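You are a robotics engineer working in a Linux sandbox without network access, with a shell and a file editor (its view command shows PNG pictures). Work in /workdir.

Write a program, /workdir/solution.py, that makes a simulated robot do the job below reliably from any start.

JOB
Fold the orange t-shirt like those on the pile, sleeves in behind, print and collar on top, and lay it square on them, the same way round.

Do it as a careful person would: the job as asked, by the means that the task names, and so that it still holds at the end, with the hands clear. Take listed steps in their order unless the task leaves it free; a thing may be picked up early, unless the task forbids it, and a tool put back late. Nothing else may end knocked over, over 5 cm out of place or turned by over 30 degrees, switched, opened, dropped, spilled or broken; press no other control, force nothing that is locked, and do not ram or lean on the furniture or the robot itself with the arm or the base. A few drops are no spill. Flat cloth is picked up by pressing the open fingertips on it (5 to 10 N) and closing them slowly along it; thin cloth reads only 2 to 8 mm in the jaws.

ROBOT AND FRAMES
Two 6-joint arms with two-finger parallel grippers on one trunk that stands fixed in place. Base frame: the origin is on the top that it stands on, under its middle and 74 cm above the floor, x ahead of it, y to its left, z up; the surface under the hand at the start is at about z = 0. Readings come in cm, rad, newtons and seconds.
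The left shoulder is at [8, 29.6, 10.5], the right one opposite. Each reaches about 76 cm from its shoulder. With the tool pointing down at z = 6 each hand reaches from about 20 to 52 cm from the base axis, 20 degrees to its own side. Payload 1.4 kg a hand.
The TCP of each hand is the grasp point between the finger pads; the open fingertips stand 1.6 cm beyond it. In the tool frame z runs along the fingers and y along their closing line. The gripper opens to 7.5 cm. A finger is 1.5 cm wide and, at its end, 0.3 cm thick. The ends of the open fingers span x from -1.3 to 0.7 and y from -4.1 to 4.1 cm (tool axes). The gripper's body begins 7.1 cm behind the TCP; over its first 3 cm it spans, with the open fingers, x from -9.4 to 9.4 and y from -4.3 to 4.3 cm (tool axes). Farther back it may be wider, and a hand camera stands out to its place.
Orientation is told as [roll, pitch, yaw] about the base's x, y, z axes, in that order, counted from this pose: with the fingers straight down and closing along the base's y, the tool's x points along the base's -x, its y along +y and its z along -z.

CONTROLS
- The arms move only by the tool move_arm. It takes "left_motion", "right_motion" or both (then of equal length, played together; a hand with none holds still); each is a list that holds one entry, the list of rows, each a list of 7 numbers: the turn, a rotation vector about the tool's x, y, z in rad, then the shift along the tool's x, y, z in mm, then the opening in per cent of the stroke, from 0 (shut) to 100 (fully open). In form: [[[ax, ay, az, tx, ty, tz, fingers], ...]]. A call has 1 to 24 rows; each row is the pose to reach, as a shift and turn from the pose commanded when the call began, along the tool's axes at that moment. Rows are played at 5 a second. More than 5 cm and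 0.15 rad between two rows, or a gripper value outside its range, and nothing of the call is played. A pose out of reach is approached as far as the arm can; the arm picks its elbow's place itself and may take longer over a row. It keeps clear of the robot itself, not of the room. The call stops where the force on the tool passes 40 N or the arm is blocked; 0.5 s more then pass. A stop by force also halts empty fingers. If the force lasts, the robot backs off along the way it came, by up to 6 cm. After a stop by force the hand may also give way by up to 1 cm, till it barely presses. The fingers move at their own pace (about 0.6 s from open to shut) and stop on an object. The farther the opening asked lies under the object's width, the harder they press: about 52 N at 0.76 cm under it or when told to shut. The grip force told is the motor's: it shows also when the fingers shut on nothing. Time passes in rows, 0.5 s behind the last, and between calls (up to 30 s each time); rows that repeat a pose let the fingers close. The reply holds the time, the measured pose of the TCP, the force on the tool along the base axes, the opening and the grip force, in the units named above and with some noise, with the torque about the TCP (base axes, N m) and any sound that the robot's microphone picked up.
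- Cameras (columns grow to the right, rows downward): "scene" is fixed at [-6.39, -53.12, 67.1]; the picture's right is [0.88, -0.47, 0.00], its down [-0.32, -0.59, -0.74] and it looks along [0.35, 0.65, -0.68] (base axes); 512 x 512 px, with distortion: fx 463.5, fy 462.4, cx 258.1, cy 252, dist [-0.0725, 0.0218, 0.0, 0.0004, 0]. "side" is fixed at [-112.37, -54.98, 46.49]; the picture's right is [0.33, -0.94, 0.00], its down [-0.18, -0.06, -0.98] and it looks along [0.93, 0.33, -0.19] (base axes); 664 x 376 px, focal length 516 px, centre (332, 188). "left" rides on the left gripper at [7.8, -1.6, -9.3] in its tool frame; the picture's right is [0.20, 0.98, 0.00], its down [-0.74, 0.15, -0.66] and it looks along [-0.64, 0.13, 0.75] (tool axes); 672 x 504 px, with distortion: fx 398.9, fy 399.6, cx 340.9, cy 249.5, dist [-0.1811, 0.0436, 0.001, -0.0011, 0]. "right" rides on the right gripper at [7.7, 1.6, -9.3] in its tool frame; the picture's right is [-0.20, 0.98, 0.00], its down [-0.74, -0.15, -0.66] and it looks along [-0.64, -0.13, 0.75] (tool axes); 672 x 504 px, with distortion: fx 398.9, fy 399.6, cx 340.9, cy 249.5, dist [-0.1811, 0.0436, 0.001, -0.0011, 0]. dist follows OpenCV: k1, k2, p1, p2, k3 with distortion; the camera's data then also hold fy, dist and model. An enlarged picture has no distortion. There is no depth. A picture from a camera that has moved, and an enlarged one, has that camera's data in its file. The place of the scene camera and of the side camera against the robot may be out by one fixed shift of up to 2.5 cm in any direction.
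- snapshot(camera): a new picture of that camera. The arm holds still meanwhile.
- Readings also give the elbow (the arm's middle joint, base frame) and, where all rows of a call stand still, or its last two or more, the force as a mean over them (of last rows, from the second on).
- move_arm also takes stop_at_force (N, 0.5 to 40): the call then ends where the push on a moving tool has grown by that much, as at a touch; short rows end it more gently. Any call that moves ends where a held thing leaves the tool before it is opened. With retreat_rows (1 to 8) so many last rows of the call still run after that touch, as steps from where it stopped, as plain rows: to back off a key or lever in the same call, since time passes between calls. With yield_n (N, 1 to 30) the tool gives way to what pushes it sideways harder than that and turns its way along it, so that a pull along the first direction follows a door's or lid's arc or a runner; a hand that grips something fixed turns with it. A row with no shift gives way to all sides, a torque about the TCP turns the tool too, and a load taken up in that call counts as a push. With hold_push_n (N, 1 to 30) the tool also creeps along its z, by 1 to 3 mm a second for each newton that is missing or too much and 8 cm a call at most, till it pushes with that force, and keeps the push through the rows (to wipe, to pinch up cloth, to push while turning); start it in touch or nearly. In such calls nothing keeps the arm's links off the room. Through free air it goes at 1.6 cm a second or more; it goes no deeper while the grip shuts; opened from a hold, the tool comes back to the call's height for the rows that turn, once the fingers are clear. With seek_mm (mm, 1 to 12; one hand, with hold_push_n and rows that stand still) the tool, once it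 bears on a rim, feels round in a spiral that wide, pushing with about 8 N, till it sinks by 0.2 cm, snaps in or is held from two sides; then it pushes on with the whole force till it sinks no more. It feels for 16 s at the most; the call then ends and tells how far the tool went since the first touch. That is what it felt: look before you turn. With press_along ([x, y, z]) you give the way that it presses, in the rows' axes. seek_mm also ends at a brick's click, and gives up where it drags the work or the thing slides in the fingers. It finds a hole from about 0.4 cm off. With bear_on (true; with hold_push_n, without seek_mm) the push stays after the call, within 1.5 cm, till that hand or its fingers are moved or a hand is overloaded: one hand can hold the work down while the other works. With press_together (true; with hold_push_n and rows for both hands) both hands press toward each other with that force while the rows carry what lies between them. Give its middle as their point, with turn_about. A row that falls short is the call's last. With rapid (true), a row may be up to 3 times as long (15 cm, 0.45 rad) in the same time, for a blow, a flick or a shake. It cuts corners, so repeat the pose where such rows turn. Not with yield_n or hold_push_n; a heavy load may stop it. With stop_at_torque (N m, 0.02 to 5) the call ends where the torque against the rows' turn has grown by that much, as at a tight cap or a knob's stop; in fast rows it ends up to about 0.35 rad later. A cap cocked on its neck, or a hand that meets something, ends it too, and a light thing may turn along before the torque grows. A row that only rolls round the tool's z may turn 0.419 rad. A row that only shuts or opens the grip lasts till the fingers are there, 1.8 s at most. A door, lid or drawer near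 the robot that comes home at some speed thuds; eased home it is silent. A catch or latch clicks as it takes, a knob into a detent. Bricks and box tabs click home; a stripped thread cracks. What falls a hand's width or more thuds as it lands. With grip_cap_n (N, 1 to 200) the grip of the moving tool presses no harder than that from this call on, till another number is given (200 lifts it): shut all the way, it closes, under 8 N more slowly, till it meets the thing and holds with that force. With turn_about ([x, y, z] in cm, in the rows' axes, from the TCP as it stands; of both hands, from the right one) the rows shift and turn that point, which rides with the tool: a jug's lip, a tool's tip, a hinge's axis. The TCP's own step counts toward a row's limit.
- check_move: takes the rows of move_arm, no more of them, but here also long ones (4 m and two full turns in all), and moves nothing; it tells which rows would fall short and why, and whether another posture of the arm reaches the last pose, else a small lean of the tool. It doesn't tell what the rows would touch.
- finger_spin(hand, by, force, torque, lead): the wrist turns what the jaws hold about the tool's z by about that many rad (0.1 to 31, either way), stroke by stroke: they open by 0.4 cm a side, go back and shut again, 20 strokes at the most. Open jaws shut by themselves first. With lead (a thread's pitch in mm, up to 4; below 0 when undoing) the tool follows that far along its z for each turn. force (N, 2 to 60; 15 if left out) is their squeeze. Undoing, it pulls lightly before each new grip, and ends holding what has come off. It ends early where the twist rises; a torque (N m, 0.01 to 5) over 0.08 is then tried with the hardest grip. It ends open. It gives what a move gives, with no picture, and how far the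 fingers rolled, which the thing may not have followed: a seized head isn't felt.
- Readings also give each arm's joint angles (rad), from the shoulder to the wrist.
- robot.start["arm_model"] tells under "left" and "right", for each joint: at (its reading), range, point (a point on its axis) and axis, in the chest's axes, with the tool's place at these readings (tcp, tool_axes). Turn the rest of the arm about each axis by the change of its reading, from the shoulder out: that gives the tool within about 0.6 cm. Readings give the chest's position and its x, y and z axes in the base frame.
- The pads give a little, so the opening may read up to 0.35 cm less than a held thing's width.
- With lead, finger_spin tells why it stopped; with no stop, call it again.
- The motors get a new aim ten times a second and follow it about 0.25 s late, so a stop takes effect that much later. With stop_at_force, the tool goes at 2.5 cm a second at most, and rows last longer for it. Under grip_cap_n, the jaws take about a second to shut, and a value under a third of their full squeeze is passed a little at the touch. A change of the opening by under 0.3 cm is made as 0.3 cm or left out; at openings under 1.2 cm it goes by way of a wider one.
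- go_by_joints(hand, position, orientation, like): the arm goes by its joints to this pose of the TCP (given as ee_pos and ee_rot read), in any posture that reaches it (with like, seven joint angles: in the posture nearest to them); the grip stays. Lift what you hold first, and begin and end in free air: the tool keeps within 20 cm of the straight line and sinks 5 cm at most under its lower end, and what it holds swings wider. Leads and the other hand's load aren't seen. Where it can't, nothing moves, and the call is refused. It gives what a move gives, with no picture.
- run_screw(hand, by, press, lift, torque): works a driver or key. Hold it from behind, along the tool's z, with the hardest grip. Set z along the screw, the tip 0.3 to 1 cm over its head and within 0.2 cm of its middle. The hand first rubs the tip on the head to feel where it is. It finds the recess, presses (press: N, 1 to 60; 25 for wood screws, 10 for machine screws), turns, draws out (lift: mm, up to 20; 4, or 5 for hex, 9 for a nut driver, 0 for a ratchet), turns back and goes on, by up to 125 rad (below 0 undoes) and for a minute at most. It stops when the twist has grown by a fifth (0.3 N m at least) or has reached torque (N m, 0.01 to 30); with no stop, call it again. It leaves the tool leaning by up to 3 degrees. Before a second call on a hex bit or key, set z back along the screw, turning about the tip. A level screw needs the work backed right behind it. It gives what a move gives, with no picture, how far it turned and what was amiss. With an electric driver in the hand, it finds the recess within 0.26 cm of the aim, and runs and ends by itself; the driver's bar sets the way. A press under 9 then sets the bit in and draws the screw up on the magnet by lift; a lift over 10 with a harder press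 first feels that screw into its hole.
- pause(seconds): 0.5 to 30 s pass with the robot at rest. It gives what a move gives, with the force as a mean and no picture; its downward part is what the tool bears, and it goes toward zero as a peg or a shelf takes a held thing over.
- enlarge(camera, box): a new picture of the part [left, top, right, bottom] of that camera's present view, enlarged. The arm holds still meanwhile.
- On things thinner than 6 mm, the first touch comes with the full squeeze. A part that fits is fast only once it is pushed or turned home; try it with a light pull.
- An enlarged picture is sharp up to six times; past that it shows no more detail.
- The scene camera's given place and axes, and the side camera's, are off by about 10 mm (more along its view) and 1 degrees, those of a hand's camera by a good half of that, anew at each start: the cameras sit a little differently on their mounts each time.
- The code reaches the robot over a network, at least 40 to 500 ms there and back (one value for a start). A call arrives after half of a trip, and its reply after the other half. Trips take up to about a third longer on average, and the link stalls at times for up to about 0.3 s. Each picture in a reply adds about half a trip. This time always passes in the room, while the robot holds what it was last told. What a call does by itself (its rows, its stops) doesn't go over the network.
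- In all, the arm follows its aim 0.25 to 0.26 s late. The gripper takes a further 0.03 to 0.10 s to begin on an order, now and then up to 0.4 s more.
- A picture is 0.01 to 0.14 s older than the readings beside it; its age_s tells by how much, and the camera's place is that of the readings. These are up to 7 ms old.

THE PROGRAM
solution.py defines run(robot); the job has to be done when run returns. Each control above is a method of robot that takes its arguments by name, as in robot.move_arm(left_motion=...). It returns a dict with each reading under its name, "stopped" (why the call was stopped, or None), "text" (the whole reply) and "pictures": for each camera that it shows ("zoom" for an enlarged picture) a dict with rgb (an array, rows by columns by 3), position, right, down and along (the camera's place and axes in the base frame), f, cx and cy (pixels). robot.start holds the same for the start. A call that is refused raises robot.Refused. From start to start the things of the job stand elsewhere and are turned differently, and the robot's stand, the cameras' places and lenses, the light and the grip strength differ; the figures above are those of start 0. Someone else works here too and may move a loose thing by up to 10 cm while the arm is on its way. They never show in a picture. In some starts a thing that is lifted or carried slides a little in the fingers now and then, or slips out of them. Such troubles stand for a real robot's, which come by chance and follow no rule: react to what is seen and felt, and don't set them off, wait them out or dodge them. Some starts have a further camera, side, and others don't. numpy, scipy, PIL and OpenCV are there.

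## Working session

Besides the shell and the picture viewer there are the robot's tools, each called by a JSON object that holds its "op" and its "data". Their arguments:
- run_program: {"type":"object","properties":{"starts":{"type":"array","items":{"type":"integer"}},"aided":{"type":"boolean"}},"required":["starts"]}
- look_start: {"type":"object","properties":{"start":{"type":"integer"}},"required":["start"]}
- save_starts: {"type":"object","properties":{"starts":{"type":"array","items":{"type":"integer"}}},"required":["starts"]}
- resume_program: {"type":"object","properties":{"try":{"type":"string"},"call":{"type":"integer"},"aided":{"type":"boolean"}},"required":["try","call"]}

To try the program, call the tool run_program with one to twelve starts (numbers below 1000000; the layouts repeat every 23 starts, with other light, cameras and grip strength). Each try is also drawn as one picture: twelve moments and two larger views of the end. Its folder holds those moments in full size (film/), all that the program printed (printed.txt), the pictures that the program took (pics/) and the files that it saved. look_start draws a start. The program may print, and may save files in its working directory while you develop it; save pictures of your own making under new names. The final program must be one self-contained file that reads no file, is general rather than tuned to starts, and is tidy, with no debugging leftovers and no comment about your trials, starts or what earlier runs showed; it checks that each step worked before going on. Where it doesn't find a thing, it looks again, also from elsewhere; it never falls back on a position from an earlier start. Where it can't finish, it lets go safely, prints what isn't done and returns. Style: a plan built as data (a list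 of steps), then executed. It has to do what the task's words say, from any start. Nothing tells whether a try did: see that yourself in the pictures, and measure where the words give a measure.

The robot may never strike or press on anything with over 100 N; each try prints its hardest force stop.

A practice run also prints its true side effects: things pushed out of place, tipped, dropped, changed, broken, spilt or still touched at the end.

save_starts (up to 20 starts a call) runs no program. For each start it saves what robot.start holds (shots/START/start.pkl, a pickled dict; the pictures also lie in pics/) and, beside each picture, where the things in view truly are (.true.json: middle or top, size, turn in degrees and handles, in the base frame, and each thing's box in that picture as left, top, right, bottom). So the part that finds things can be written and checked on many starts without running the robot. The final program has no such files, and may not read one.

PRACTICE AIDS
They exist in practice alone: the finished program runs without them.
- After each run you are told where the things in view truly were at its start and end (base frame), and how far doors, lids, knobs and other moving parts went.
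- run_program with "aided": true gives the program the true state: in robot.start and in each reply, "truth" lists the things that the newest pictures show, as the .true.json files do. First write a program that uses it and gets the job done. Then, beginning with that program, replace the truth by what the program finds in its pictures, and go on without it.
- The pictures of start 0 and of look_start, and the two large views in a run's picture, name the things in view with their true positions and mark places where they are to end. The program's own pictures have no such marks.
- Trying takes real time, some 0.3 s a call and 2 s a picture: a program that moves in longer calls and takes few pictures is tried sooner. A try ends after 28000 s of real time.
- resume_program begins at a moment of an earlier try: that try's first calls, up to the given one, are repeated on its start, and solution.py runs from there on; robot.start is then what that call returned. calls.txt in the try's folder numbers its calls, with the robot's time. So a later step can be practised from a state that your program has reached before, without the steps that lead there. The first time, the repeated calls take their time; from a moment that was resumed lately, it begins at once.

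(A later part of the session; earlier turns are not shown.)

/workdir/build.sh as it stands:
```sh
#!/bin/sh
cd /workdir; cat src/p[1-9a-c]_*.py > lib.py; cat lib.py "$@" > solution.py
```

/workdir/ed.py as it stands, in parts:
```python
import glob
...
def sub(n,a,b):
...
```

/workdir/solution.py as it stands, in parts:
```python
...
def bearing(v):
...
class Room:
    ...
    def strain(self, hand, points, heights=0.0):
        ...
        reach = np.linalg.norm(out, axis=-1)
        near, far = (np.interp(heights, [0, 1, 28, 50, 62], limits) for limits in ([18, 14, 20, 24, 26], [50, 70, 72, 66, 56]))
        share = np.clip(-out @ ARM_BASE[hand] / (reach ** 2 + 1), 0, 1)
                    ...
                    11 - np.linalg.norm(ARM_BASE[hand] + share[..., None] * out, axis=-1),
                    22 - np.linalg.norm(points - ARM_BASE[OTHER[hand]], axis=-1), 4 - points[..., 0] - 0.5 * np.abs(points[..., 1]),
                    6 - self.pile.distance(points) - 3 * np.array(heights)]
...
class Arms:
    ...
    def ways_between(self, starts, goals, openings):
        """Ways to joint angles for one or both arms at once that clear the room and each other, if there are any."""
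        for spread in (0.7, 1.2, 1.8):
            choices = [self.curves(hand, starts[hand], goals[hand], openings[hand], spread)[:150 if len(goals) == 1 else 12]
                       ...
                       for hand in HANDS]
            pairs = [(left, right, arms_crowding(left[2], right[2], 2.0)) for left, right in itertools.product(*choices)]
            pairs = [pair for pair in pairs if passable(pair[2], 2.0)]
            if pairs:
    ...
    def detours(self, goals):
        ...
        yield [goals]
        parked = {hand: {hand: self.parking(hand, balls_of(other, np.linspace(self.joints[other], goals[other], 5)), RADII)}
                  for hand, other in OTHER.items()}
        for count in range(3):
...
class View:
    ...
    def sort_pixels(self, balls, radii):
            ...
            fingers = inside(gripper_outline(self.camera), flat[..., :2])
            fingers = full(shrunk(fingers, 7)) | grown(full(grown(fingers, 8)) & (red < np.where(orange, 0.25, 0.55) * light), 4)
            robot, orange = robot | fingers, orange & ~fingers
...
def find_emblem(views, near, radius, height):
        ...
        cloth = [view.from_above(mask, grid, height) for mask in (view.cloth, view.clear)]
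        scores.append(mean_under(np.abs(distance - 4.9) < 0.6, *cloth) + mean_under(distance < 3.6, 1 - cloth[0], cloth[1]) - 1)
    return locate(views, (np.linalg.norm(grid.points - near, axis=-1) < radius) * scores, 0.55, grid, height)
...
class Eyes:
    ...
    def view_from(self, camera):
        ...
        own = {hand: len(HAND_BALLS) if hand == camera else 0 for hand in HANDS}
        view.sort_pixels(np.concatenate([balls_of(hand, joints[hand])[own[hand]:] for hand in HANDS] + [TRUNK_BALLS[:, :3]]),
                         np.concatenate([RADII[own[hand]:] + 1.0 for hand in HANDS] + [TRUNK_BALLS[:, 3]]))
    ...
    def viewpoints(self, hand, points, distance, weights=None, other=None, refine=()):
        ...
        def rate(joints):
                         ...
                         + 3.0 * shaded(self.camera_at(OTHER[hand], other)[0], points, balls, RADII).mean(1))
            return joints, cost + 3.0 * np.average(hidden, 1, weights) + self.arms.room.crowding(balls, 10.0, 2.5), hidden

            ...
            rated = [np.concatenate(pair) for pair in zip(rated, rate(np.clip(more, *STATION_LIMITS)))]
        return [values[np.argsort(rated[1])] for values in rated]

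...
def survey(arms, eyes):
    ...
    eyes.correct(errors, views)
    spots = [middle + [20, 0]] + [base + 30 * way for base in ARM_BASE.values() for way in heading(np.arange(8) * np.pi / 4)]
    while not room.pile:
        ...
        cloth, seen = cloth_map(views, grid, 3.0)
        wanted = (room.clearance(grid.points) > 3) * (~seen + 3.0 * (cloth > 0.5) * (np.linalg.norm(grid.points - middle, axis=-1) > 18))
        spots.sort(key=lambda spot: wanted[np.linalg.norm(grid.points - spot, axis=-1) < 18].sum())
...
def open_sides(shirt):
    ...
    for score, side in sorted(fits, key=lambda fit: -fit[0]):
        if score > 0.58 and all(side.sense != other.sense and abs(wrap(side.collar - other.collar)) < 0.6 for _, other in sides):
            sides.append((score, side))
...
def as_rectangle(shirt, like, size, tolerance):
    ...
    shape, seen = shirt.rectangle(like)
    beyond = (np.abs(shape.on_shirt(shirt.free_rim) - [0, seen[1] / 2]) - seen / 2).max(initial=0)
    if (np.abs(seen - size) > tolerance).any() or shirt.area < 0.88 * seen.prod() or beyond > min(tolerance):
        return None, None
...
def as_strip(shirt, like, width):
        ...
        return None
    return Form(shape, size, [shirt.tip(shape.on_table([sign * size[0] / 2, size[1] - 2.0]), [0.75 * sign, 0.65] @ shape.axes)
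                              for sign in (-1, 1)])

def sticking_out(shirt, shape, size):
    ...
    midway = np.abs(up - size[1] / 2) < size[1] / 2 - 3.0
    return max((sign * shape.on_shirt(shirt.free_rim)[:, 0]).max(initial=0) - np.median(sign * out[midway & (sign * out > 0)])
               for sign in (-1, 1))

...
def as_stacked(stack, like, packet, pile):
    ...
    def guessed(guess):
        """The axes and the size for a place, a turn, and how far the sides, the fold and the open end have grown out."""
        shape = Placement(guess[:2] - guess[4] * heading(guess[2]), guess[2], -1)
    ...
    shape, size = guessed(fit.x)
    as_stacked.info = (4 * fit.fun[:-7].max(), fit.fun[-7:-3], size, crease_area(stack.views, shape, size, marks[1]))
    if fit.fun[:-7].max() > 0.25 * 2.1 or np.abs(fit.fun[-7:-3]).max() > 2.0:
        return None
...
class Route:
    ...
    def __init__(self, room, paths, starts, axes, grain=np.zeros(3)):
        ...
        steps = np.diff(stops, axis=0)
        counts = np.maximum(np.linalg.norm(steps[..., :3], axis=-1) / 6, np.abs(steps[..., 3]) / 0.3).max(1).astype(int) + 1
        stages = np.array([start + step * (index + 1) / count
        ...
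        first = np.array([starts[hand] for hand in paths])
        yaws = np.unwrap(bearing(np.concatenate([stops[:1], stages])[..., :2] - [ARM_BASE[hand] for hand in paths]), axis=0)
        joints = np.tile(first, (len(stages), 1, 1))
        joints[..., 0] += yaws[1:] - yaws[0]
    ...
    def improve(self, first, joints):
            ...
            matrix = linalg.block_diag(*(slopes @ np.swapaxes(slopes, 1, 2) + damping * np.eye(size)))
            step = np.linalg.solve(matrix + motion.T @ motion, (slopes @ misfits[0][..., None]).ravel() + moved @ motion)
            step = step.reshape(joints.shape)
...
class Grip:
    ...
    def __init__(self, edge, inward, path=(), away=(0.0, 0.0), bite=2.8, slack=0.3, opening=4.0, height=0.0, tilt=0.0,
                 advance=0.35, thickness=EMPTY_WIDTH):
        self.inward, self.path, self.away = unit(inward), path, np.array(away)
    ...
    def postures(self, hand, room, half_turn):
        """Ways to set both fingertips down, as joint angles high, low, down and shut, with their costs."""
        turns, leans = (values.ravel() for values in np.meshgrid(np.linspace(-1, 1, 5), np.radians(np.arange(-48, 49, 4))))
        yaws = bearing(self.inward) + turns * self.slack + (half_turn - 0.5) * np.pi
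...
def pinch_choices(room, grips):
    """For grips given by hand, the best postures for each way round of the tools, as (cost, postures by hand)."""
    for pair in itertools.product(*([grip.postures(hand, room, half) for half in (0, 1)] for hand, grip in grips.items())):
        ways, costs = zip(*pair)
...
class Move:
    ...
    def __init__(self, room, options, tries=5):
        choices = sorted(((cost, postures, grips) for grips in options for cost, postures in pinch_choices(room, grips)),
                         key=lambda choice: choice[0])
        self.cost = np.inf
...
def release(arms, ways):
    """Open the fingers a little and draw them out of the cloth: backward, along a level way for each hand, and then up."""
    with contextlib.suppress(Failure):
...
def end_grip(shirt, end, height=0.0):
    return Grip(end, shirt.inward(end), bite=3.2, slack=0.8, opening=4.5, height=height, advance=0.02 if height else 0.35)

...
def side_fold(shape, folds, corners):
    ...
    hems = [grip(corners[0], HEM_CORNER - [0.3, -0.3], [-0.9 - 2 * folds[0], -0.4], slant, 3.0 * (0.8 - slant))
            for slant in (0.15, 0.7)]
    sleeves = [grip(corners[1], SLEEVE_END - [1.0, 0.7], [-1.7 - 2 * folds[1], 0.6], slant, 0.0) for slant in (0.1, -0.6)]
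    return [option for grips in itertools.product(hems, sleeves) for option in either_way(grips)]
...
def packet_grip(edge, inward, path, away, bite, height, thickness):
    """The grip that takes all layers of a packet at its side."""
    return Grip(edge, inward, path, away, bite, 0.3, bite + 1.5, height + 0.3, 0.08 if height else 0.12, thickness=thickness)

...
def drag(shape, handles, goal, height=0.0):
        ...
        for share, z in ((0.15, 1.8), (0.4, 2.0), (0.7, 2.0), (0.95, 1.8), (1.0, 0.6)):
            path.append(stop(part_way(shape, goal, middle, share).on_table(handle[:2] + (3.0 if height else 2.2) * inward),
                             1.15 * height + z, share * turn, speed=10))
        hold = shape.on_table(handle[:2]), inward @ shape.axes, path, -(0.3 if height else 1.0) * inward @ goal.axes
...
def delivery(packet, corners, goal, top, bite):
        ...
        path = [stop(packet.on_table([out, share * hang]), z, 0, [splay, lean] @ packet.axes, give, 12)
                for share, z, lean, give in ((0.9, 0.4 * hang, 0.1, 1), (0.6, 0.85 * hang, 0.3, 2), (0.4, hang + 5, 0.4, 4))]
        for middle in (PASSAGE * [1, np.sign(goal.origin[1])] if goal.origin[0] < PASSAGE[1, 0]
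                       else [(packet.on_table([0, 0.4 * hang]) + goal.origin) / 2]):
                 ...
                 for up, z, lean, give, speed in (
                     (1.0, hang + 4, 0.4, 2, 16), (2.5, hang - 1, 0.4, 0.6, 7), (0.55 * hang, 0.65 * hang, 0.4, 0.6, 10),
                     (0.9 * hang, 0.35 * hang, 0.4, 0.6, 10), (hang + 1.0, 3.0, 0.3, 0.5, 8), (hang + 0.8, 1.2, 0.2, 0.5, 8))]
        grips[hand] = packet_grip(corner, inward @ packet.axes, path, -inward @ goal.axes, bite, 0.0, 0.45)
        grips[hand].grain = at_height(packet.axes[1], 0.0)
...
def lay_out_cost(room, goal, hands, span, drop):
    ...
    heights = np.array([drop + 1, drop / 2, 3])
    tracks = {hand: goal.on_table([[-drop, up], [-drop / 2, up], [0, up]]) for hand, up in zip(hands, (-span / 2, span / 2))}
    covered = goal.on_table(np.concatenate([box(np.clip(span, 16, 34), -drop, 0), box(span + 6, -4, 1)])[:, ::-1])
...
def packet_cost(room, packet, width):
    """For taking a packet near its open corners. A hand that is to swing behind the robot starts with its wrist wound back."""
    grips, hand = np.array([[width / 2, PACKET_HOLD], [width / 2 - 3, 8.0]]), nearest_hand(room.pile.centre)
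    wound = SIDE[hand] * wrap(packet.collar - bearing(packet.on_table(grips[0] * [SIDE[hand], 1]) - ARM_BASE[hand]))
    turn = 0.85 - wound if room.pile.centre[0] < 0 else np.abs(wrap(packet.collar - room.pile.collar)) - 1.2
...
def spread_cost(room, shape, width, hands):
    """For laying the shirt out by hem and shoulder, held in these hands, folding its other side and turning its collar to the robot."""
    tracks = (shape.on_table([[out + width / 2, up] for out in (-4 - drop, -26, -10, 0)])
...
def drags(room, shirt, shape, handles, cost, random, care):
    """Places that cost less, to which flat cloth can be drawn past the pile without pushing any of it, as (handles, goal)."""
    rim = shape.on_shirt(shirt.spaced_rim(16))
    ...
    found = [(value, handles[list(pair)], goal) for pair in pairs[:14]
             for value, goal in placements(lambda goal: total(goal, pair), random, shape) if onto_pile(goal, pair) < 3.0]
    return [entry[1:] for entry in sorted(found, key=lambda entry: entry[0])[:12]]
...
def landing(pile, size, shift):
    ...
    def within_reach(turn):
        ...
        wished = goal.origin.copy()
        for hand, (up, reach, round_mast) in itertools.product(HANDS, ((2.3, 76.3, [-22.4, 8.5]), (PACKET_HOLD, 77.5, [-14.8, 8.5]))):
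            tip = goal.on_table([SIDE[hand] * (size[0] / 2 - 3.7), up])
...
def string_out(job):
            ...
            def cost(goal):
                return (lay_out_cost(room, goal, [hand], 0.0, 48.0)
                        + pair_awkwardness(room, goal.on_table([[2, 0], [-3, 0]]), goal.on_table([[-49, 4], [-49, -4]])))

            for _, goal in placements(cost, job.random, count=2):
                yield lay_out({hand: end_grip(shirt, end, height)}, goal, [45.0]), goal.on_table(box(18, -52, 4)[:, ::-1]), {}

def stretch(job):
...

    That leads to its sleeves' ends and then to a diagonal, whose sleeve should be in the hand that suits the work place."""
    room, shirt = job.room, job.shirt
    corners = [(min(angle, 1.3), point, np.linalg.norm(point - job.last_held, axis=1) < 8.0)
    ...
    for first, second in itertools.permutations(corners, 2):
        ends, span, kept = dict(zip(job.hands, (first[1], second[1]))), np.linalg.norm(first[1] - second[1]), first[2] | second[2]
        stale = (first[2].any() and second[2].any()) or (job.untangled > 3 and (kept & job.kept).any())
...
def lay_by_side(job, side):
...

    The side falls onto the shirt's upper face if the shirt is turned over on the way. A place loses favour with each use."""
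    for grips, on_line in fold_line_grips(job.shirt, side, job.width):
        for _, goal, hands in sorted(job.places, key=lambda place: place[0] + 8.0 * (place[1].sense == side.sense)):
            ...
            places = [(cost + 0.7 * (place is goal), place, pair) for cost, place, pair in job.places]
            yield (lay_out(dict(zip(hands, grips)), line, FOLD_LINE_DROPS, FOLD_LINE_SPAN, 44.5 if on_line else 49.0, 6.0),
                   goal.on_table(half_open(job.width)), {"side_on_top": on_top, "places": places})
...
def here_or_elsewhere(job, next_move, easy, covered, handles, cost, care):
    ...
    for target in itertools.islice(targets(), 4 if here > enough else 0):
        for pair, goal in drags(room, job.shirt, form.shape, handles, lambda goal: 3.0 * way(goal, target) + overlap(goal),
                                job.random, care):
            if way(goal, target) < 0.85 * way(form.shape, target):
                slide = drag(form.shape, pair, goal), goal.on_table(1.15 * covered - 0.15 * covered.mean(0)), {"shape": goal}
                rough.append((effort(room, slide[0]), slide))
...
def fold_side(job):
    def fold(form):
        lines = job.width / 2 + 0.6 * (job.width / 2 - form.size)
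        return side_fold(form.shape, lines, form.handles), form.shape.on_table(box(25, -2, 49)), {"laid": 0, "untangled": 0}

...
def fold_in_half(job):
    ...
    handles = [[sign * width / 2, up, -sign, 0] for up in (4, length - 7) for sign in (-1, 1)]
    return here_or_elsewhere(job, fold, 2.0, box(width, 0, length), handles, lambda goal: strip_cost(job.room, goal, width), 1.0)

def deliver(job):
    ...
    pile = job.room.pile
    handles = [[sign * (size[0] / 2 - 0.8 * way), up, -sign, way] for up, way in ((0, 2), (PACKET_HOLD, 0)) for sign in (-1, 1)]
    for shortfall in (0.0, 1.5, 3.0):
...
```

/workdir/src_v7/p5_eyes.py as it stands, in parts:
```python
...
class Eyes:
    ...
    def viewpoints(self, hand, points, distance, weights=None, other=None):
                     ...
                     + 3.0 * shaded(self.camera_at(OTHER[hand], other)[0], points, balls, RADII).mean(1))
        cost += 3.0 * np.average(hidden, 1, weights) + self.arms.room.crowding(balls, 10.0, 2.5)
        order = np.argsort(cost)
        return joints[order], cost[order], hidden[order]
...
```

```bash
cd /workdir && cat src/dev2.py; cat dry4.py
```

```text
# ---- development only
import os, pickle, time, traceback, re, sys
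np.set_printoptions(precision=1, suppress=True, linewidth=200)
class Spy:
    def __init__(s, robot):
        s.r = robot; s.start = robot.start; s.Refused = robot.Refused; s.n = -1; s.t0 = time.time(); s.f = open("dev.txt", "w", buffering=1); s.g = open("brief.txt", "w", buffering=1); s.tag = ""
        s.truth = None; s.piles = []; s.t = 0; s.keep("start", {}, robot.start); s.looks = 0; s.begin = s.t
    def keep(s, name, k, r):
        r2 = dict(r); r2["pictures"] = {c: {**p, "rgb": None} for c, p in (r.get("pictures") or {}).items()}
        for c, p in (r.get("pictures") or {}).items():
            if name in ("start", "snapshot", "enlarge"): r2["pictures"][c]["png"] = cv2.imencode(".png", np.ascontiguousarray(p["rgb"]), [cv2.IMWRITE_PNG_COMPRESSION, 1])[1]
        if "arms" in vars(s): r2["state"] = {n: dict(getattr(s.arms, n)) for n in ("command", "joints", "lead", "bias", "opening")}
        with open("log.pkl", "ab") as f: pickle.dump((name, k, r2, s.tag), f)
        s.n += 1; s.t = r.get("t", s.t)
        if name == "pause": s.pause_at = s.n
        T = r.get("truth") or []
        for t in T:
            if "neck" in t: s.truth = t
        if [t for t in T if "yaw" in t]: s.piles = [t for t in T if "yaw" in t]
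    def say(s, *a): print(*a, file=s.f); print(*a, file=s.g)
    def __getattr__(s, name):
        def call(**k):
            r = getattr(s.r, name)(**k); s.keep(name, k, r)
            f = lambda v: "(%.1f,%.1f,%.1f)" % tuple(v)
            line = f"#{s.n} {s.tag} {name[:4]} real={time.time()-s.t0:.0f}"
            if "t" in r: line += f" t={r['t']:.1f}"
            for h in HANDS:
                if h + "_motion" in k:
                    s.arms.reading = r; m = s.arms.measured(h)[0]; e = m - s.arms.pose(h)[0]
                    line += f" {h[0].upper()}{len(k[h+'_motion'][0])}{f(m)} e{f(e)} F{f(r[h+'_force'])} w{r[h+'_width']}"
            odd = [l for l in r["text"].split("\n") if "out of reach" in l or "sound" in l or "heard" in l]
            if odd or r["stopped"]: s.say(line, r["stopped"] or "", *odd)
            else: print(line, file=s.f)
            return r
        return call
def draw(shirt, name, marks=(), lines=(), text=""):
    g = Grid(shirt.centre, *((20, 0.1) if shirt.height > 1 else (36, 0.18))); acc = 0; ws = 1e-12; height = shirt.height + 0.5
    for v in shirt.views:
        w = (v.steepness(g) ** 6 * (v.from_above(v.clear, g, height) > 0.99))[..., None]; acc = acc + w * v.from_above(v.rgb, g, height); ws = ws + w
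    im = np.ascontiguousarray((acc / ws)[::-1, ::-1, ::-1].astype(np.uint8)); n = len(im) - 1
    px = lambda p: (n - ((np.asarray(p)[..., :2] - g.corner) / g.cell)[..., ::-1]).round().astype(np.int32)
    for p in px(shirt.rim[::6]): cv2.circle(im, tuple(map(int, p)), 0, (0, 255, 255), -1)
    for l in lines: cv2.polylines(im, [px(l)], True, (255, 255, 0), 1)
    for t, p in marks: cv2.circle(im, tuple(map(int, px(p))), 2, (255, 0, 0), -1); cv2.putText(im, t, tuple(map(int, px(p) + 3)), 0, 0.5, (255, 0, 0), 1 + t.isupper())
    cv2.putText(im, text, (3, n - 6), 0, 0.6, (0, 255, 0), 2)
    cv2.imwrite(name, im)
class Enough(Exception): pass
LIMIT, REAL, BASE, SNAP = 9999, 3000, None, True
KEEP = ("free_place", "last_held", "form", "shape", "width", "places", "packet", "untangled", "laid", "height", "balked", "hands", "side_on_top", "kept")
_run, _Job, _possible, _holds, _pinch, _release = run, Job, possible, holds, pinch, release
def picture(job, marks=(), text=""):
    r = SPY; t = r.truth; p = job.room.pile
    draw(job.shirt, "top%02d.png" % (r.looks - 1), list(marks) + (list(zip("hhssn", t["own_corners"] + [t["neck"]])) if t else []),
         [square_on(p, p.size).on_table(CORNERS * p.size)] + ([job.form.handles] if job.packet and len(job.form.handles) == 4 else []), text)
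class Job(_Job):
    def __init__(s, robot):
        global JOB, BASE
        JOB = s; now = robot.start
        if isinstance(BASE, list):
            def off(b): o = pickle.load(open("/workdir/runs/%s/state%02d.pkl" % b, "rb"))["arms"]["command"]; return sum(np.linalg.norm(o[h][0] - now[h + "_ee_pos"]) for h in HANDS)
            BASE = min(BASE, key=off); robot.say("BASE", BASE)
        if BASE: old = pickle.load(open("/workdir/runs/%s/state%02d.pkl" % BASE, "rb")); robot.start = old["start"]
        super().__init__(robot); robot.arms = s.arms
        if BASE:
            s.old = old; s.arms.reading = now; vars(s.arms).update(old["arms"]); s.eyes.mount_error = old["mount"]
            s.room.walls, s.room.edges = old["walls"]; s.room.pile = Pile(*old["pile"]); vars(s).update(thaw(old["job"]))
            if isinstance(s.packet, tuple): s.packet = None
    def explore(s):
        SPY.tag = "survey"
        if BASE:
            views = [View.__new__(View) for _ in s.old["views"]]
            for v, o in zip(views, s.old["views"]): vars(v).update(o)
            h = s.old["height"]; p = s.room.pile; SPY.looks = 1
            s.shirt = Outline(views, Grid(p.centre, 32, 0.25), None, h) if h > p.top else Outline(views, Grid((28, 0), 58, 0.25), p, h)
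            return
        super().explore(); room = s.room
        SPY.say("SURVEY", [(round(np.degrees(bearing(n))), float(o)) for n, o in room.walls + room.edges], *["%s %.0f %s %d %d" % (h[1], c, p.origin, np.degrees(p.collar), p.sense) for c, p, h in {q[2]: q for q in s.places[::-1]}.values()])
    def look(s, expected):
        r = SPY; r.tag = "look%d" % r.looks; super().look(expected); r.tag = "work"; t = r.truth; p = s.room.pile; o = s.shirt
        r.say("LOOK %d @%d t=%.0f real=%.0f cpu=%.0f area %.0f print %.0f views %d" % (r.looks, r.pause_at, r.t, time.time() - r.t0, time.process_time(), o.area, o.print_area, len(o.views)))
        if p is not getattr(s, "told", None):
            s.told = p; r.say("   pile", p.centre, "%.1f" % (np.degrees(p.collar) - 90), p.size, "%.1f" % p.top, "true", *[(q["centre"][:2], q["yaw"]) for q in r.piles])
        if not s.packet and s.height > 1 and t: r.say("   TRUE hem, sleeves", *s.shape.on_shirt(np.array(t["own_corners"])), "neck", s.shape.on_shirt(np.array(t["neck"])), "corners", *s.shape.on_shirt(np.array(t["corners"])), "top", t["top_z"])
        if s.packet and t and r.piles:
            q = r.piles[0]; ax = heading(np.radians(q["yaw"] + np.array([0, 90]))); L = lambda v: (np.array(v)[..., :2] - q["centre"][:2]) @ ax.T
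            r.say("   TRUE corners", *L(t["corners"]), "neck", L(t["neck"]), "top", t["top_z"], "piles", *[(q["centre"][:2], q["yaw"]) for q in r.piles])
        start = dict(r.start); start["pictures"] = {c: {**q, "rgb": None} for c, q in start["pictures"].items()}
        pickle.dump({"start": start, "arms": {n: getattr(s.arms, n) for n in ("command", "joints", "lead", "bias", "opening", "misread")}, "mount": s.eyes.mount_error, "walls": (s.room.walls, s.room.edges),
                     "pile": (p.centre, p.collar, p.size, p.top), "job": freeze({k: getattr(s, k) for k in KEEP}), "height": o.height, "truth": t, "piles": r.piles, "call": r.pause_at,
                     "views": [{k: x for k, x in vars(v).items() if k not in ("green", "warmth")} for v in o.views]}, open("state%02d.pkl" % r.looks, "wb"))
        pickle.dump(dict(mask=np.packbits(o.mask), pr=np.packbits(o.print), truth=t, piles=r.piles, shape=o.mask.shape), open("mask%02d.pkl" % r.looks, "wb"))
        r.looks += 1; picture(s)
    def attempt(s, proposals):
        if SPY.t - SPY.begin > LIMIT or time.time() - SPY.t0 > REAL: raise Enough()
        s.misses = 0; made = super().attempt(proposals)
        if not made: SPY.say("   NO MOVE after", s.misses)
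        return made
def freeze(x):
    if isinstance(x, Placement): return ("P", x.origin, x.collar, x.sense)
    if isinstance(x, Form): return ("F", freeze(x.shape), x.size, x.handles, x.marks)
    if isinstance(x, dict): return {k: freeze(v) for k, v in x.items()}
    return type(x)(freeze(v) for v in x) if isinstance(x, (list, tuple)) else x
def thaw(x):
    if isinstance(x, tuple) and isinstance(x[0], str) and x[0] in "PF": return (Placement if x[0] == "P" else Form)(*thaw(x[1:]))
    if isinstance(x, dict): return {k: thaw(v) for k, v in x.items()}
    return type(x)(thaw(v) for v in x) if isinstance(x, (list, tuple)) else x
class Named(list): pass
def named(f):
    def g(*a, **k):
        o = Named(f(*a, **k)); o.name = f.__name__ + "/" + sys._getframe(1).f_code.co_name
        o.info = " ".join("%s %d %d" % (x.origin, np.degrees(x.collar), x.sense) if isinstance(x, Placement) else str(x) for x in a if isinstance(x, (Placement, tuple, float))); return o
    return g
for _n in "lay_out side_fold half_fold drag delivery".split(): globals()[_n] = named(globals()[_n])
def possible(room, options):
    m = _possible(room, options)
    if not m or sys._getframe(2).f_code.co_name != "attempt": JOB.misses = getattr(JOB, "misses", 0) + 1; return m
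    SPY.say("  >", options.name, options.info, "cost %.1f after %d" % (m.cost, JOB.misses), *[h[0].upper() + str(g.point) for h, g in m.grips.items()])
    if options.name[:3] != "lay": SPY.say("   turn/miss/lean", *["%.0f/%.0f/%.0f" % tuple(np.degrees([g.path[-1][3], Rotation.from_matrix(m.route.wishes[-1, i].T @ pose_of(h, m.route.ways[h][-1])[1]).as_rotvec()[2], np.arccos(-pose_of(h, m.postures[h][2])[1][2, 2])])) for i, (h, g) in enumerate(m.grips.items())])
    picture(JOB, [(h[0].upper(), g.point) for h, g in m.grips.items()], options.name); JOB.doing = options.name
    return m
def holds(job, step):
    ok = _holds(job, step)
    if step.check is is_packet and job.shirt.height < 2:
        o = job.shirt; sh, size = o.rectangle(job.shape); m = find_marks(o.views, sh, 2.5)
        SPY.say("   packet", size, "fill %.2f beyond %.1f" % (o.area / size.prod(), (np.abs(sh.on_shirt(o.rim) - [0, size[1] / 2]) - size / 2).max()), *(() if m is None else (*sh.on_shirt(m), "crease %.1f" % crease_area(o.views, sh, size, m[1]))))
    if step.check is is_stacked and job.packet:
        SPY.say("   stack", *[np.round(x, 1) for x in vars(as_stacked).pop("info", ())])
        if ok: p = job.room.pile; SPY.say("   seen corners", *(job.form.handles - p.centre) @ p.axes.T, "marks", *(job.form.shape.on_table(job.form.marks) - p.centre) @ p.axes.T)
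    if ok: f = job.form; SPY.say("   ok", step.check.__name__, f.shape.origin, "%.0f" % np.degrees(f.shape.collar), f.size); picture(job, text=step.check.__name__)
    return ok
_open_sides = open_sides
def open_sides(shirt):
    r = _open_sides(shirt); t = SPY.truth
    if r: SPY.say("   sides", *["%.2f n%.0f" % (sc, np.linalg.norm(side.on_shirt(np.array(t["neck"])) - [0, 45.5]) if t else 0) for sc, side in r])
    return r
def snap(*cams):
    for c in cams:
        if SNAP: SPY.snapshot(camera=c)
def pinch(arms, move):
    _pinch(arms, move); SPY.say("   widths", *[arms.width(h) for h in move.grips])
    if JOB.doing[:4] in ("half", "deli") or JOB.packet: snap(*move.grips)
def release(arms, hands):
    if JOB.doing[:7] == "lay_out" and len(hands) == 2: SPY.say("   span %.1f" % np.linalg.norm(arms.pose("left")[0] - arms.pose("right")[0]))
    if JOB.doing[:4] in ("half", "deli"): snap(*hands)
    _release(arms, hands)
STEP, BACK = 0, True
def run(robot):
    global SPY, print
    if STEP:
        code = open("/workdir/src/pb_plan.py").read(); code = code[code.index("def execute"):code.index("def run")]
        exec(code.replace("    done = 0\n", "    done = steps_done(job, plan, STEP)\n").replace("yield done", "yield done\n        if not done and not BACK: raise Enough()"), globals())
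    SPY = Spy(robot); _p = print
    def print(*a, **k):
        if "file" in k: _p(*a, **k)
        else: SPY.say("  !!", *a)
    try: _run(SPY)
    except Enough: SPY.say("ENOUGH")
    except Exception: SPY.say(traceback.format_exc())
# planning-only chain from the work place on:  dry4.py seed layouts...
from maps import *
import lib,sys,time,st
np.set_printoptions(precision=1, suppress=True)
W=18.8; rng=np.random.default_rng(int(sys.argv[1])); ims=[]
def noisy(P,s=1.0):
    c=P.on_table([0,15]); a=P.collar+s*0.05*rng.normal(); return Placement(c+s*1.2*rng.normal(size=2)-15*heading(a),a,P.sense)
SH=[np.minimum(PATTERN,[W/2,99]),np.clip(PATTERN,[-W/2,-9],[W/2,99]),CORNERS*[W+1.5,22.8]]
Job.find_pile_again=lambda *a:None
for k in map(int,sys.argv[2:]):
    t=time.process_time(); job=Job.__new__(Job); job.room=room=room_of(k); job.random=rng; job.width=W; job.tries=0; job.balked=[]; out='L%d'%k; shapes=[]
    places=sorted(((*p,h) for h in (HANDS,HANDS[::-1]) for p in placements(lambda s:spread_cost(room,s,W,h),rng)),key=lambda p:p[0])
    P=noisy(places[0][1]); n=0; job.free_place=P.on_table([-3,23])
    for _ in range(9):
        poly=P.on_table(SH[n]); job.shirt=s=st.from_mask(inside(poly,st.G.points),np.zeros(st.G.points.shape[:2],bool),st.G); s.views=0; lib.find_marks=lambda v,sh,h:at_height(P.on_table([[0,7.5],[0,21.5]]),h); lib.crease_area=lambda *a:0; shapes.append((poly,[(200,0,0),(0,140,0),(0,0,255)][n]))
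        job.form=[lambda:as_half_open(s,W,0.8),lambda:as_strip(s,P,W),lambda:as_packet(s,P,np.array([W+1.5,22.8]))][n]()
        if not job.form: out+=' noform'; break
        for options,cov,known in PLAN[n+1].propose(job):
            m=possible(room,options)
            if m: break
        else: out+=' STUCK'; break
        slid=list(known)==['shape']; miss=max(abs(Rotation.from_matrix(m.route.wishes[-1,i].T@pose_of(h,m.route.ways[h][-1])[1]).as_rotvec()[2]) for i,h in enumerate(m.grips))
        if slid: G=known['shape']; out+=' slide%.1f(%.0f,%.0f)'%(m.cost,np.linalg.norm(G.on_table([0,15])-P.on_table([0,15])),np.degrees(wrap(G.collar-P.collar))); P=noisy(G,.4); job.tries+=1; continue
        out+=' %s%.1f/%.0f'%('FHD'[n],m.cost,np.degrees(miss)); n+=1; job.tries=0
        if n==2: P=noisy(folded(P),.4)
        if n==3: out+=' short %.1f'%np.linalg.norm(known["shape"].origin-square_on(room.pile,job.form.size).origin); break
    print(out,'cpu%.0f'%(time.process_time()-t),flush=True); cv2.imwrite('/tmp/map%02d.png'%k,mapimg(room,shapes,'L%d'%k,0.38))
```

```bash
cd /workdir && cp -r src src_pretidy && cat > t1.py <<'EOF'
from ed import *
import ast,glob
def tree():
    t=ast.parse(''.join(open(f).read() for f in sorted(glob.glob('src/p[1-9a-b]_*.py'))))
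    for n in ast.walk(t):
        if isinstance(n,(ast.FunctionDef,ast.ClassDef,ast.Module)) and ast.get_docstring(n): n.body[0].value.value=''
    return ast.dump(t)
sub('p6','''    as_stacked.info = (4 * fit.fun[:-7].max(), fit.fun[-7:-3], size, crease_area(stack.views, shape, size, marks[1]))\n''','')
before=tree()
def brk(n,first,second,indent=None):
    """break the line between `first` and `second`, aligned to the open bracket"""
    f=F(n); s=open(f).read(); key=first+' '+second; assert s.count(key)==1,(n,key,s.count(key))
    i=s.index(key)+len(first); ls=s.rfind('\n',0,i)+1
    if indent is None:
        depth=0; j=i-1
        while True:
            if s[j] in ')]}': depth+=1
            if s[j] in '([{':
                if depth==0: break
                depth-=1
            j-=1
        indent=j-(s.rfind('\n',0,j)+1)+1
    open(f,'w').write(s[:i]+'\n'+' '*indent+s[i+1:])
brk('p2','[0, 1, 28, 50, 62], limits)','for limits')
brk('p2','ARM_BASE[OTHER[hand]], axis=-1),','4 - points')
brk('p2','arms_crowding(left[2], right[2], 2.0))','for left')
sub('p2','''        parked = {hand: {hand: self.parking(hand, balls_of(other, np.linspace(self.joints[other], goals[other], 5)), RADII)}''',
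'''        parked = {hand: {hand: self.parking(hand, balls_of(other, np.linspace(self.joints[other], goals[other], 5)),
                                            RADII)}''')
sub('p3','''fingers = full(shrunk(fingers, 7)) | grown(full(grown(fingers, 8)) & (red < np.where(orange, 0.25, 0.55) * light), 4)''',
'''fingers = (full(shrunk(fingers, 7))
                       | grown(full(grown(fingers, 8)) & (red < np.where(orange, 0.25, 0.55) * light), 4))''')
brk('p5','< 0.6, *cloth)','+ mean_under')
brk('p5','[own[hand]:] for hand in HANDS]','+ [TRUNK_BALLS[:, :3]]')
brk('p5','[base + 30 * way for base in ARM_BASE.values()','for way')
sub('p5','''wanted = (room.clearance(grid.points) > 3) * (~seen + 3.0 * (cloth > 0.5) * (np.linalg.norm(grid.points - middle, axis=-1) > 18))''',
'''wanted = ((room.clearance(grid.points) > 3)
                  * (~seen + 3.0 * (cloth > 0.5) * (np.linalg.norm(grid.points - middle, axis=-1) > 18)))''')
brk('p6','other.collar)) < 0.6','for _, other')
sub('p6','''    return Form(shape, size, [shirt.tip(shape.on_table([sign * size[0] / 2, size[1] - 2.0]), [0.75 * sign, 0.65] @ shape.axes)
                              for sign in (-1, 1)])''','''    return Form(shape, size, [shirt.tip(shape.on_table([sign * size[0] / 2, size[1] - 2.0]),
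                                        [0.75 * sign, 0.65] @ shape.axes) for sign in (-1, 1)])''')
sub('p6','''.max(initial=0) - np.median(sign * out[midway & (sign * out > 0)])
               for sign in (-1, 1))''','''.max(initial=0)
               - np.median(sign * out[midway & (sign * out > 0)]) for sign in (-1, 1))''')
sub('p6','The axes and the size for a place, a turn, and how far the sides, the fold and the open end have grown out.','The axes and size for a place, a turn, and how far the sides, the fold and the open end have grown.')
sub('p7','''        yaws = np.unwrap(bearing(np.concatenate([stops[:1], stages])[..., :2] - [ARM_BASE[hand] for hand in paths]), axis=0)''',
'''        yaws = np.unwrap(bearing(np.concatenate([stops[:1], stages])[..., :2] - [ARM_BASE[hand] for hand in paths]),
                         axis=0)''')
brk('p7','matrix + motion.T @ motion,','(slopes')
brk('p7','turns, leans = (values.ravel()','for values')
brk('p7','for half in (0, 1)]','for hand, grip')
sub('p7','''        choices = sorted(((cost, postures, grips) for grips in options for cost, postures in pinch_choices(room, grips)),
                         key=lambda choice: choice[0])''','''        choices = sorted(((cost, postures, grips) for grips in options
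                          for cost, postures in pinch_choices(room, grips)), key=lambda choice: choice[0])''')
sub('p7','Open the fingers a little and draw them out of the cloth: backward, along a level way for each hand, and then up.','Open the fingers a little and draw them out of the cloth: backward, along a level way for each hand, then up.')
brk('p8','opening=4.5, height=height,','advance=0.02')
brk('p8','0.6], slant, 0.0)','for slant')
brk('p8','0.08 if height else 0.12,','thickness=')
sub('p8','''                for share, z, lean, give in ((0.9, 0.4 * hang, 0.1, 1), (0.6, 0.85 * hang, 0.3, 2), (0.4, hang + 5, 0.4, 4))]''',
'''                for share, z, lean, give in (
                    (0.9, 0.4 * hang, 0.1, 1), (0.6, 0.85 * hang, 0.3, 2), (0.4, hang + 5, 0.4, 4))]''')
sub('p8','''                     (1.0, hang + 4, 0.4, 2, 16), (2.5, hang - 1, 0.4, 0.6, 7), (0.55 * hang, 0.65 * hang, 0.4, 0.6, 10),
                     (0.9 * hang, 0.35 * hang, 0.4, 0.6, 10), (hang + 1.0, 3.0, 0.3, 0.5, 8), (hang + 0.8, 1.2, 0.2, 0.5, 8))]''',
'''                     (1.0, hang + 4, 0.4, 2, 16), (2.5, hang - 1, 0.4, 0.6, 7),
                     (0.55 * hang, 0.65 * hang, 0.4, 0.6, 10), (0.9 * hang, 0.35 * hang, 0.4, 0.6, 10),
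                     (hang + 1.0, 3.0, 0.3, 0.5, 8), (hang + 0.8, 1.2, 0.2, 0.5, 8))]''')
brk('p9','[0, up]])','for hand, up')
sub('p9','For taking a packet near its open corners. A hand that','For taking a packet near its open corners.\n\n    A hand that')
sub('p9','For laying the shirt out by hem and shoulder, held in these hands, folding its other side and turning its collar to the robot.','For laying the shirt out by hem and shoulder, held in these hands, and for folding its other side.\n\n    Its collar should be toward the robot.')
sub('p9','Places that cost less, to which flat cloth can be drawn past the pile without pushing any of it, as (handles, goal).','Cheaper places to which flat cloth can be drawn, not pushed, past the pile, as (handles, goal).')
brk('p9','random, shape)','if onto_pile')
sub('p9','''itertools.product(HANDS, ((2.3, 76.3,''','''itertools.product(
                HANDS, ((2.3, 76.3,''')
brk('pa','goal.on_table([[2, 0], [-3, 0]]),','goal.on_table([[-49')
sub('pa','''yield lay_out({hand: end_grip(shirt, end, height)}, goal, [45.0]), goal.on_table(box(18, -52, 4)[:, ::-1]), {}''',
'''yield (lay_out({hand: end_grip(shirt, end, height)}, goal, [45.0]),
                       goal.on_table(box(18, -52, 4)[:, ::-1]), {})''')
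sub('pa','whose sleeve should be in the hand that suits the work place.','whose sleeve should be in the hand that suits the\n    work place.')
sub('pa','turned over on the way. A place loses','turned over on the way.\n    A place loses')
brk('pa','FOLD_LINE_DROPS, FOLD_LINE_SPAN,','44.5')
sub('pa','''form.shape, handles, lambda goal: 3.0 * way(goal, target) + overlap(goal),
                                job.random, care):''','''form.shape, handles,
                                lambda goal: 3.0 * way(goal, target) + overlap(goal), job.random, care):''')
sub('pa','''slide = drag(form.shape, pair, goal), goal.on_table(1.15 * covered - 0.15 * covered.mean(0)), {"shape": goal}''',
'''slide = (drag(form.shape, pair, goal), goal.on_table(1.15 * covered - 0.15 * covered.mean(0)),
                         {"shape": goal})''')
sub('pa','''return side_fold(form.shape, lines, form.handles), form.shape.on_table(box(25, -2, 49)), {"laid": 0, "untangled": 0}''',
'''return (side_fold(form.shape, lines, form.handles), form.shape.on_table(box(25, -2, 49)),
                {"laid": 0, "untangled": 0})''')
brk('pa','box(width, 0, length), handles,','lambda goal')
brk('pa','up, -sign, way]','for up, way')
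assert tree()==before
# rewrites that keep the meaning
between('p2','''        for spread in (0.7, 1.2, 1.8):''','''            pairs = [(left, right''','''        def ways(hand, spread):
            if hand not in goals:
                return [(0.0, None, balls_of(hand, starts[hand], min(self.opening[hand], openings[hand])))]
            return self.curves(hand, starts[hand], goals[hand], openings[hand], spread)[:150 if len(goals) == 1 else 12]

        for spread in (0.7, 1.2, 1.8):
            choices = [ways(hand, spread) for hand in HANDS]
''')
sub('p5','''            return joints, cost + 3.0 * np.average(hidden, 1, weights) + self.arms.room.crowding(balls, 10.0, 2.5), hidden''',
'''            cost += 3.0 * np.average(hidden, 1, weights) + self.arms.room.crowding(balls, 10.0, 2.5)
            return joints, cost, hidden''')
sub('p7','''        counts = np.maximum(np.linalg.norm(steps[..., :3], axis=-1) / 6, np.abs(steps[..., 3]) / 0.3).max(1).astype(int) + 1''',
'''        lengths = np.maximum(np.linalg.norm(steps[..., :3], axis=-1) / 6, np.abs(steps[..., 3]) / 0.3)
        counts = lengths.max(1).astype(int) + 1''')
sub('p8','''            path.append(stop(part_way(shape, goal, middle, share).on_table(handle[:2] + (3.0 if height else 2.2) * inward),
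                             1.15 * height + z, share * turn, speed=10))''',
'''            place = part_way(shape, goal, middle, share).on_table(handle[:2] + (3.0 if height else 2.2) * inward)
            path.append(stop(place, 1.15 * height + z, share * turn, speed=10))''')
sub('pa','''        ends, span, kept = dict(zip(job.hands, (first[1], second[1]))), np.linalg.norm(first[1] - second[1]), first[2] | second[2]''',
'''        ends = dict(zip(job.hands, (first[1], second[1])))
        span, kept = np.linalg.norm(first[1] - second[1]), first[2] | second[2]''')
between('pb','def run(robot):',None,'''def run(robot):
    job, done = Job(robot), 0
    try:
        job.explore()
        for count, done in enumerate(execute(job, PLAN), 1):
            print(f"After move {count}, {done} of {len(PLAN)} steps are done.")
        print("The shirt is folded and lies square on the pile.")
    except Exception as failure:
        with contextlib.suppress(Failure, robot.Refused):
            let_go(job.arms, job.free_place)
        print(f"Stopped: {failure}. Not done: {'; '.join(step.name for step in PLAN[done:])}.")
''')
EOF
python t1.py && awk 'length>120 {print FILENAME":"FNR": "$0}' src/p[1-9a-b]_*.py; ./build.sh && cat > unused.py <<'EOF'
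import ast,collections,re
s=open('solution.py').read(); t=ast.parse(s); words=collections.Counter(re.findall(r'\w+',s))
for n in ast.walk(t):
    if isinstance(n,(ast.FunctionDef,ast.ClassDef)) and words[n.name]<2: print('unused def',n.name)
    if isinstance(n,ast.Name) and isinstance(n.ctx,ast.Store) and words[n.id]<2: print('unused name',n.id)
    if isinstance(n,ast.Attribute) and isinstance(n.ctx,ast.Store) and len(re.findall(r'\.'+n.attr+r'\b',s))<2: print('unused attr',n.attr)
    if isinstance(n,ast.FunctionDef):
        st={m.id for m in ast.walk(n) if isinstance(m,ast.Name) and isinstance(m.ctx,ast.Store)}|{a.arg for a in n.args.args}
        ld={m.id for m in ast.walk(n) if isinstance(m,ast.Name) and isinstance(m.ctx,ast.Load)}
        if st-ld-{'_','self'}: print('unused local',n.name,st-ld-{'_','self'})
    if isinstance(n,(ast.Import,ast.ImportFrom)):
        for a in n.names:
            if words[a.asname or a.name]<2: print('unused import',a.name)
EOF
python unused.py; grep -n "#" solution.py | grep -v "# -----"
```

```text
unused def run
13:# Lengths are in cm, angles in rad. Joints: yaw, shoulder, elbow, wrist pitch, wrist yaw, roll.
33:# Balls that cover the hand: centre in the tool's axes, radius, share of the opening added to y.
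42:# Balls that cover the wrist link, the forearm and the upper arm: centre in the link's axes, radius.
53:# The way for both hands past the mast, and the posture in which the left arm reaches round it.
1158:# Points of the shirt are given as (out from its middle line, up from its hem).
1647:# Each gives sets of grips to choose from. The side that is folded first is the one at positive "out".
1787:# The costs take one placement or many at once.
1915:# A step proposes moves, the best first. Each is given as its sets of grips, the points that the
1916:# shirt should cover after it, and what is known of the job once it has been made.
```

```bash
cd /workdir && export OMP_NUM_THREADS=1 && ./build.sh src/dev2.py src/x4.py && (timeout 200 python dry2.py 11 1 > /tmp/a.txt 2>&1 & timeout 200 python dry2.py 12 2 > /tmp/b.txt 2>&1; wait); sed 's/!! After move [0-9]*, \([0-9]\) of 5 steps are done./[\1]/g' /tmp/a.txt /tmp/b.txt
```

```text
L11 string_out:4 [0] string_out:0 [0] stretch:0 [0] lay_by_side:0 [0] lay_by_side:3 [0] lay_by_side:3 [0] lay_by_side:0 [0] lay_by_side:0 [1] side_fold:1 turn/miss/lean -24/16/8 -9/-2/4 packet [18.9 46.3] fill 1.00 beyond 0.6 [2] drag:31 turn/miss/lean 49/-7/8 49/-39/16 packet [19.  46.4] fill 1.00 beyond 0.7 [2] drag:7 turn/miss/lean 54/3/0 54/16/0 packet [19.  46.3] fill 1.00 beyond 0.5 [2] drag:3 turn/miss/lean 37/-3/0 37/-5/0 packet [18.9 46.4] fill 1.00 beyond 0.5 [2] half_fold:1 turn/miss/lean -88/-24/28 88/12/36 packet [20.5 22.8] fill 1.00 beyond 0.5 [-0.2  7.5] [ 0.4 21.5] crease 0.0 [3] drag:3 turn/miss/lean 14/-6/8 14/0/12 packet [20.5 22.7] fill 1.00 beyond 0.4 [-0.1  7.5] [ 0.4 21.5] crease 0.0 [3] delivery:1 turn/miss/lean 12/7/29 12/1/11 stack seen corners [ 11. -10.] [ -9.4 -10.5] [-10.   12.2] [10.4 12.7] marks [ 0.7 -2.8] [ 0.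  11.2] [5] !! The shirt is folded and lies square on the pile. 95
L12 string_out:0 [0] string_out:0 [0] stretch:0 [0] lay_by_side:4 [0] lay_by_side:4 [1] side_fold:1 turn/miss/lean 86/8/12 9/4/0 packet [19.  46.3] fill 1.00 beyond 0.5 [2] drag:5 turn/miss/lean 77/1/4 77/-10/28 packet [19.  46.3] fill 1.00 beyond 0.5 [2] half_fold:1 turn/miss/lean 25/-8/24 -25/1/20 packet [20.5 22.7] fill 1.00 beyond 0.4 [0.1 7.5] [-0.5 21.5] crease 0.0 [3] drag:3 turn/miss/lean -8/-1/16 -8/6/16 packet [20.4 22.8] fill 1.00 beyond 0.6 [-0.2  7.5] [ 0.6 21.5] crease 0.0 [3] delivery:1 turn/miss/lean -7/6/17 -7/4/17 stack seen corners [11.9 -8.8] [ -8.5 -10. ] [-9.8 12.6] [10.5 13.8] marks [ 1.3 -2. ] [ 0.1 12. ] [4] drag:0 turn/miss/lean -3/-0/5 [5] !! The shirt is folded and lies square on the pile. 57
```

```bash
cd /workdir && ./build.sh && rm -rf src_v13 && cp -r src src_v13 && cp solution.py solution_v13.py && python -c "import solution" && grep -c "" solution.py && grep -n "open(\|pickle\|truth" solution.py; df -h /workdir | tail -1
```

```text
2308
1281:def as_half_open(shirt, width, least_score):
1844:def half_open(width):
1862:            + room.overlap(shape.on_table(half_open(width))) + 3.0 * np.abs(wrap(shape.collar - np.pi)))
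2054:                   goal.on_table(half_open(job.width)), {"side_on_top": on_top, "places": places})
2149:    return here_or_elsewhere(job, fold, 2.6, half_open(job.width), handles,
2210:def is_half_open(job):
2211:    return as_half_open(job.shirt, job.width, np.interp(job.laid, [3, 5], [0.83, 0.77])) if job.side_on_top else None
/dev/vda        252G   28G   54G  34% /
```

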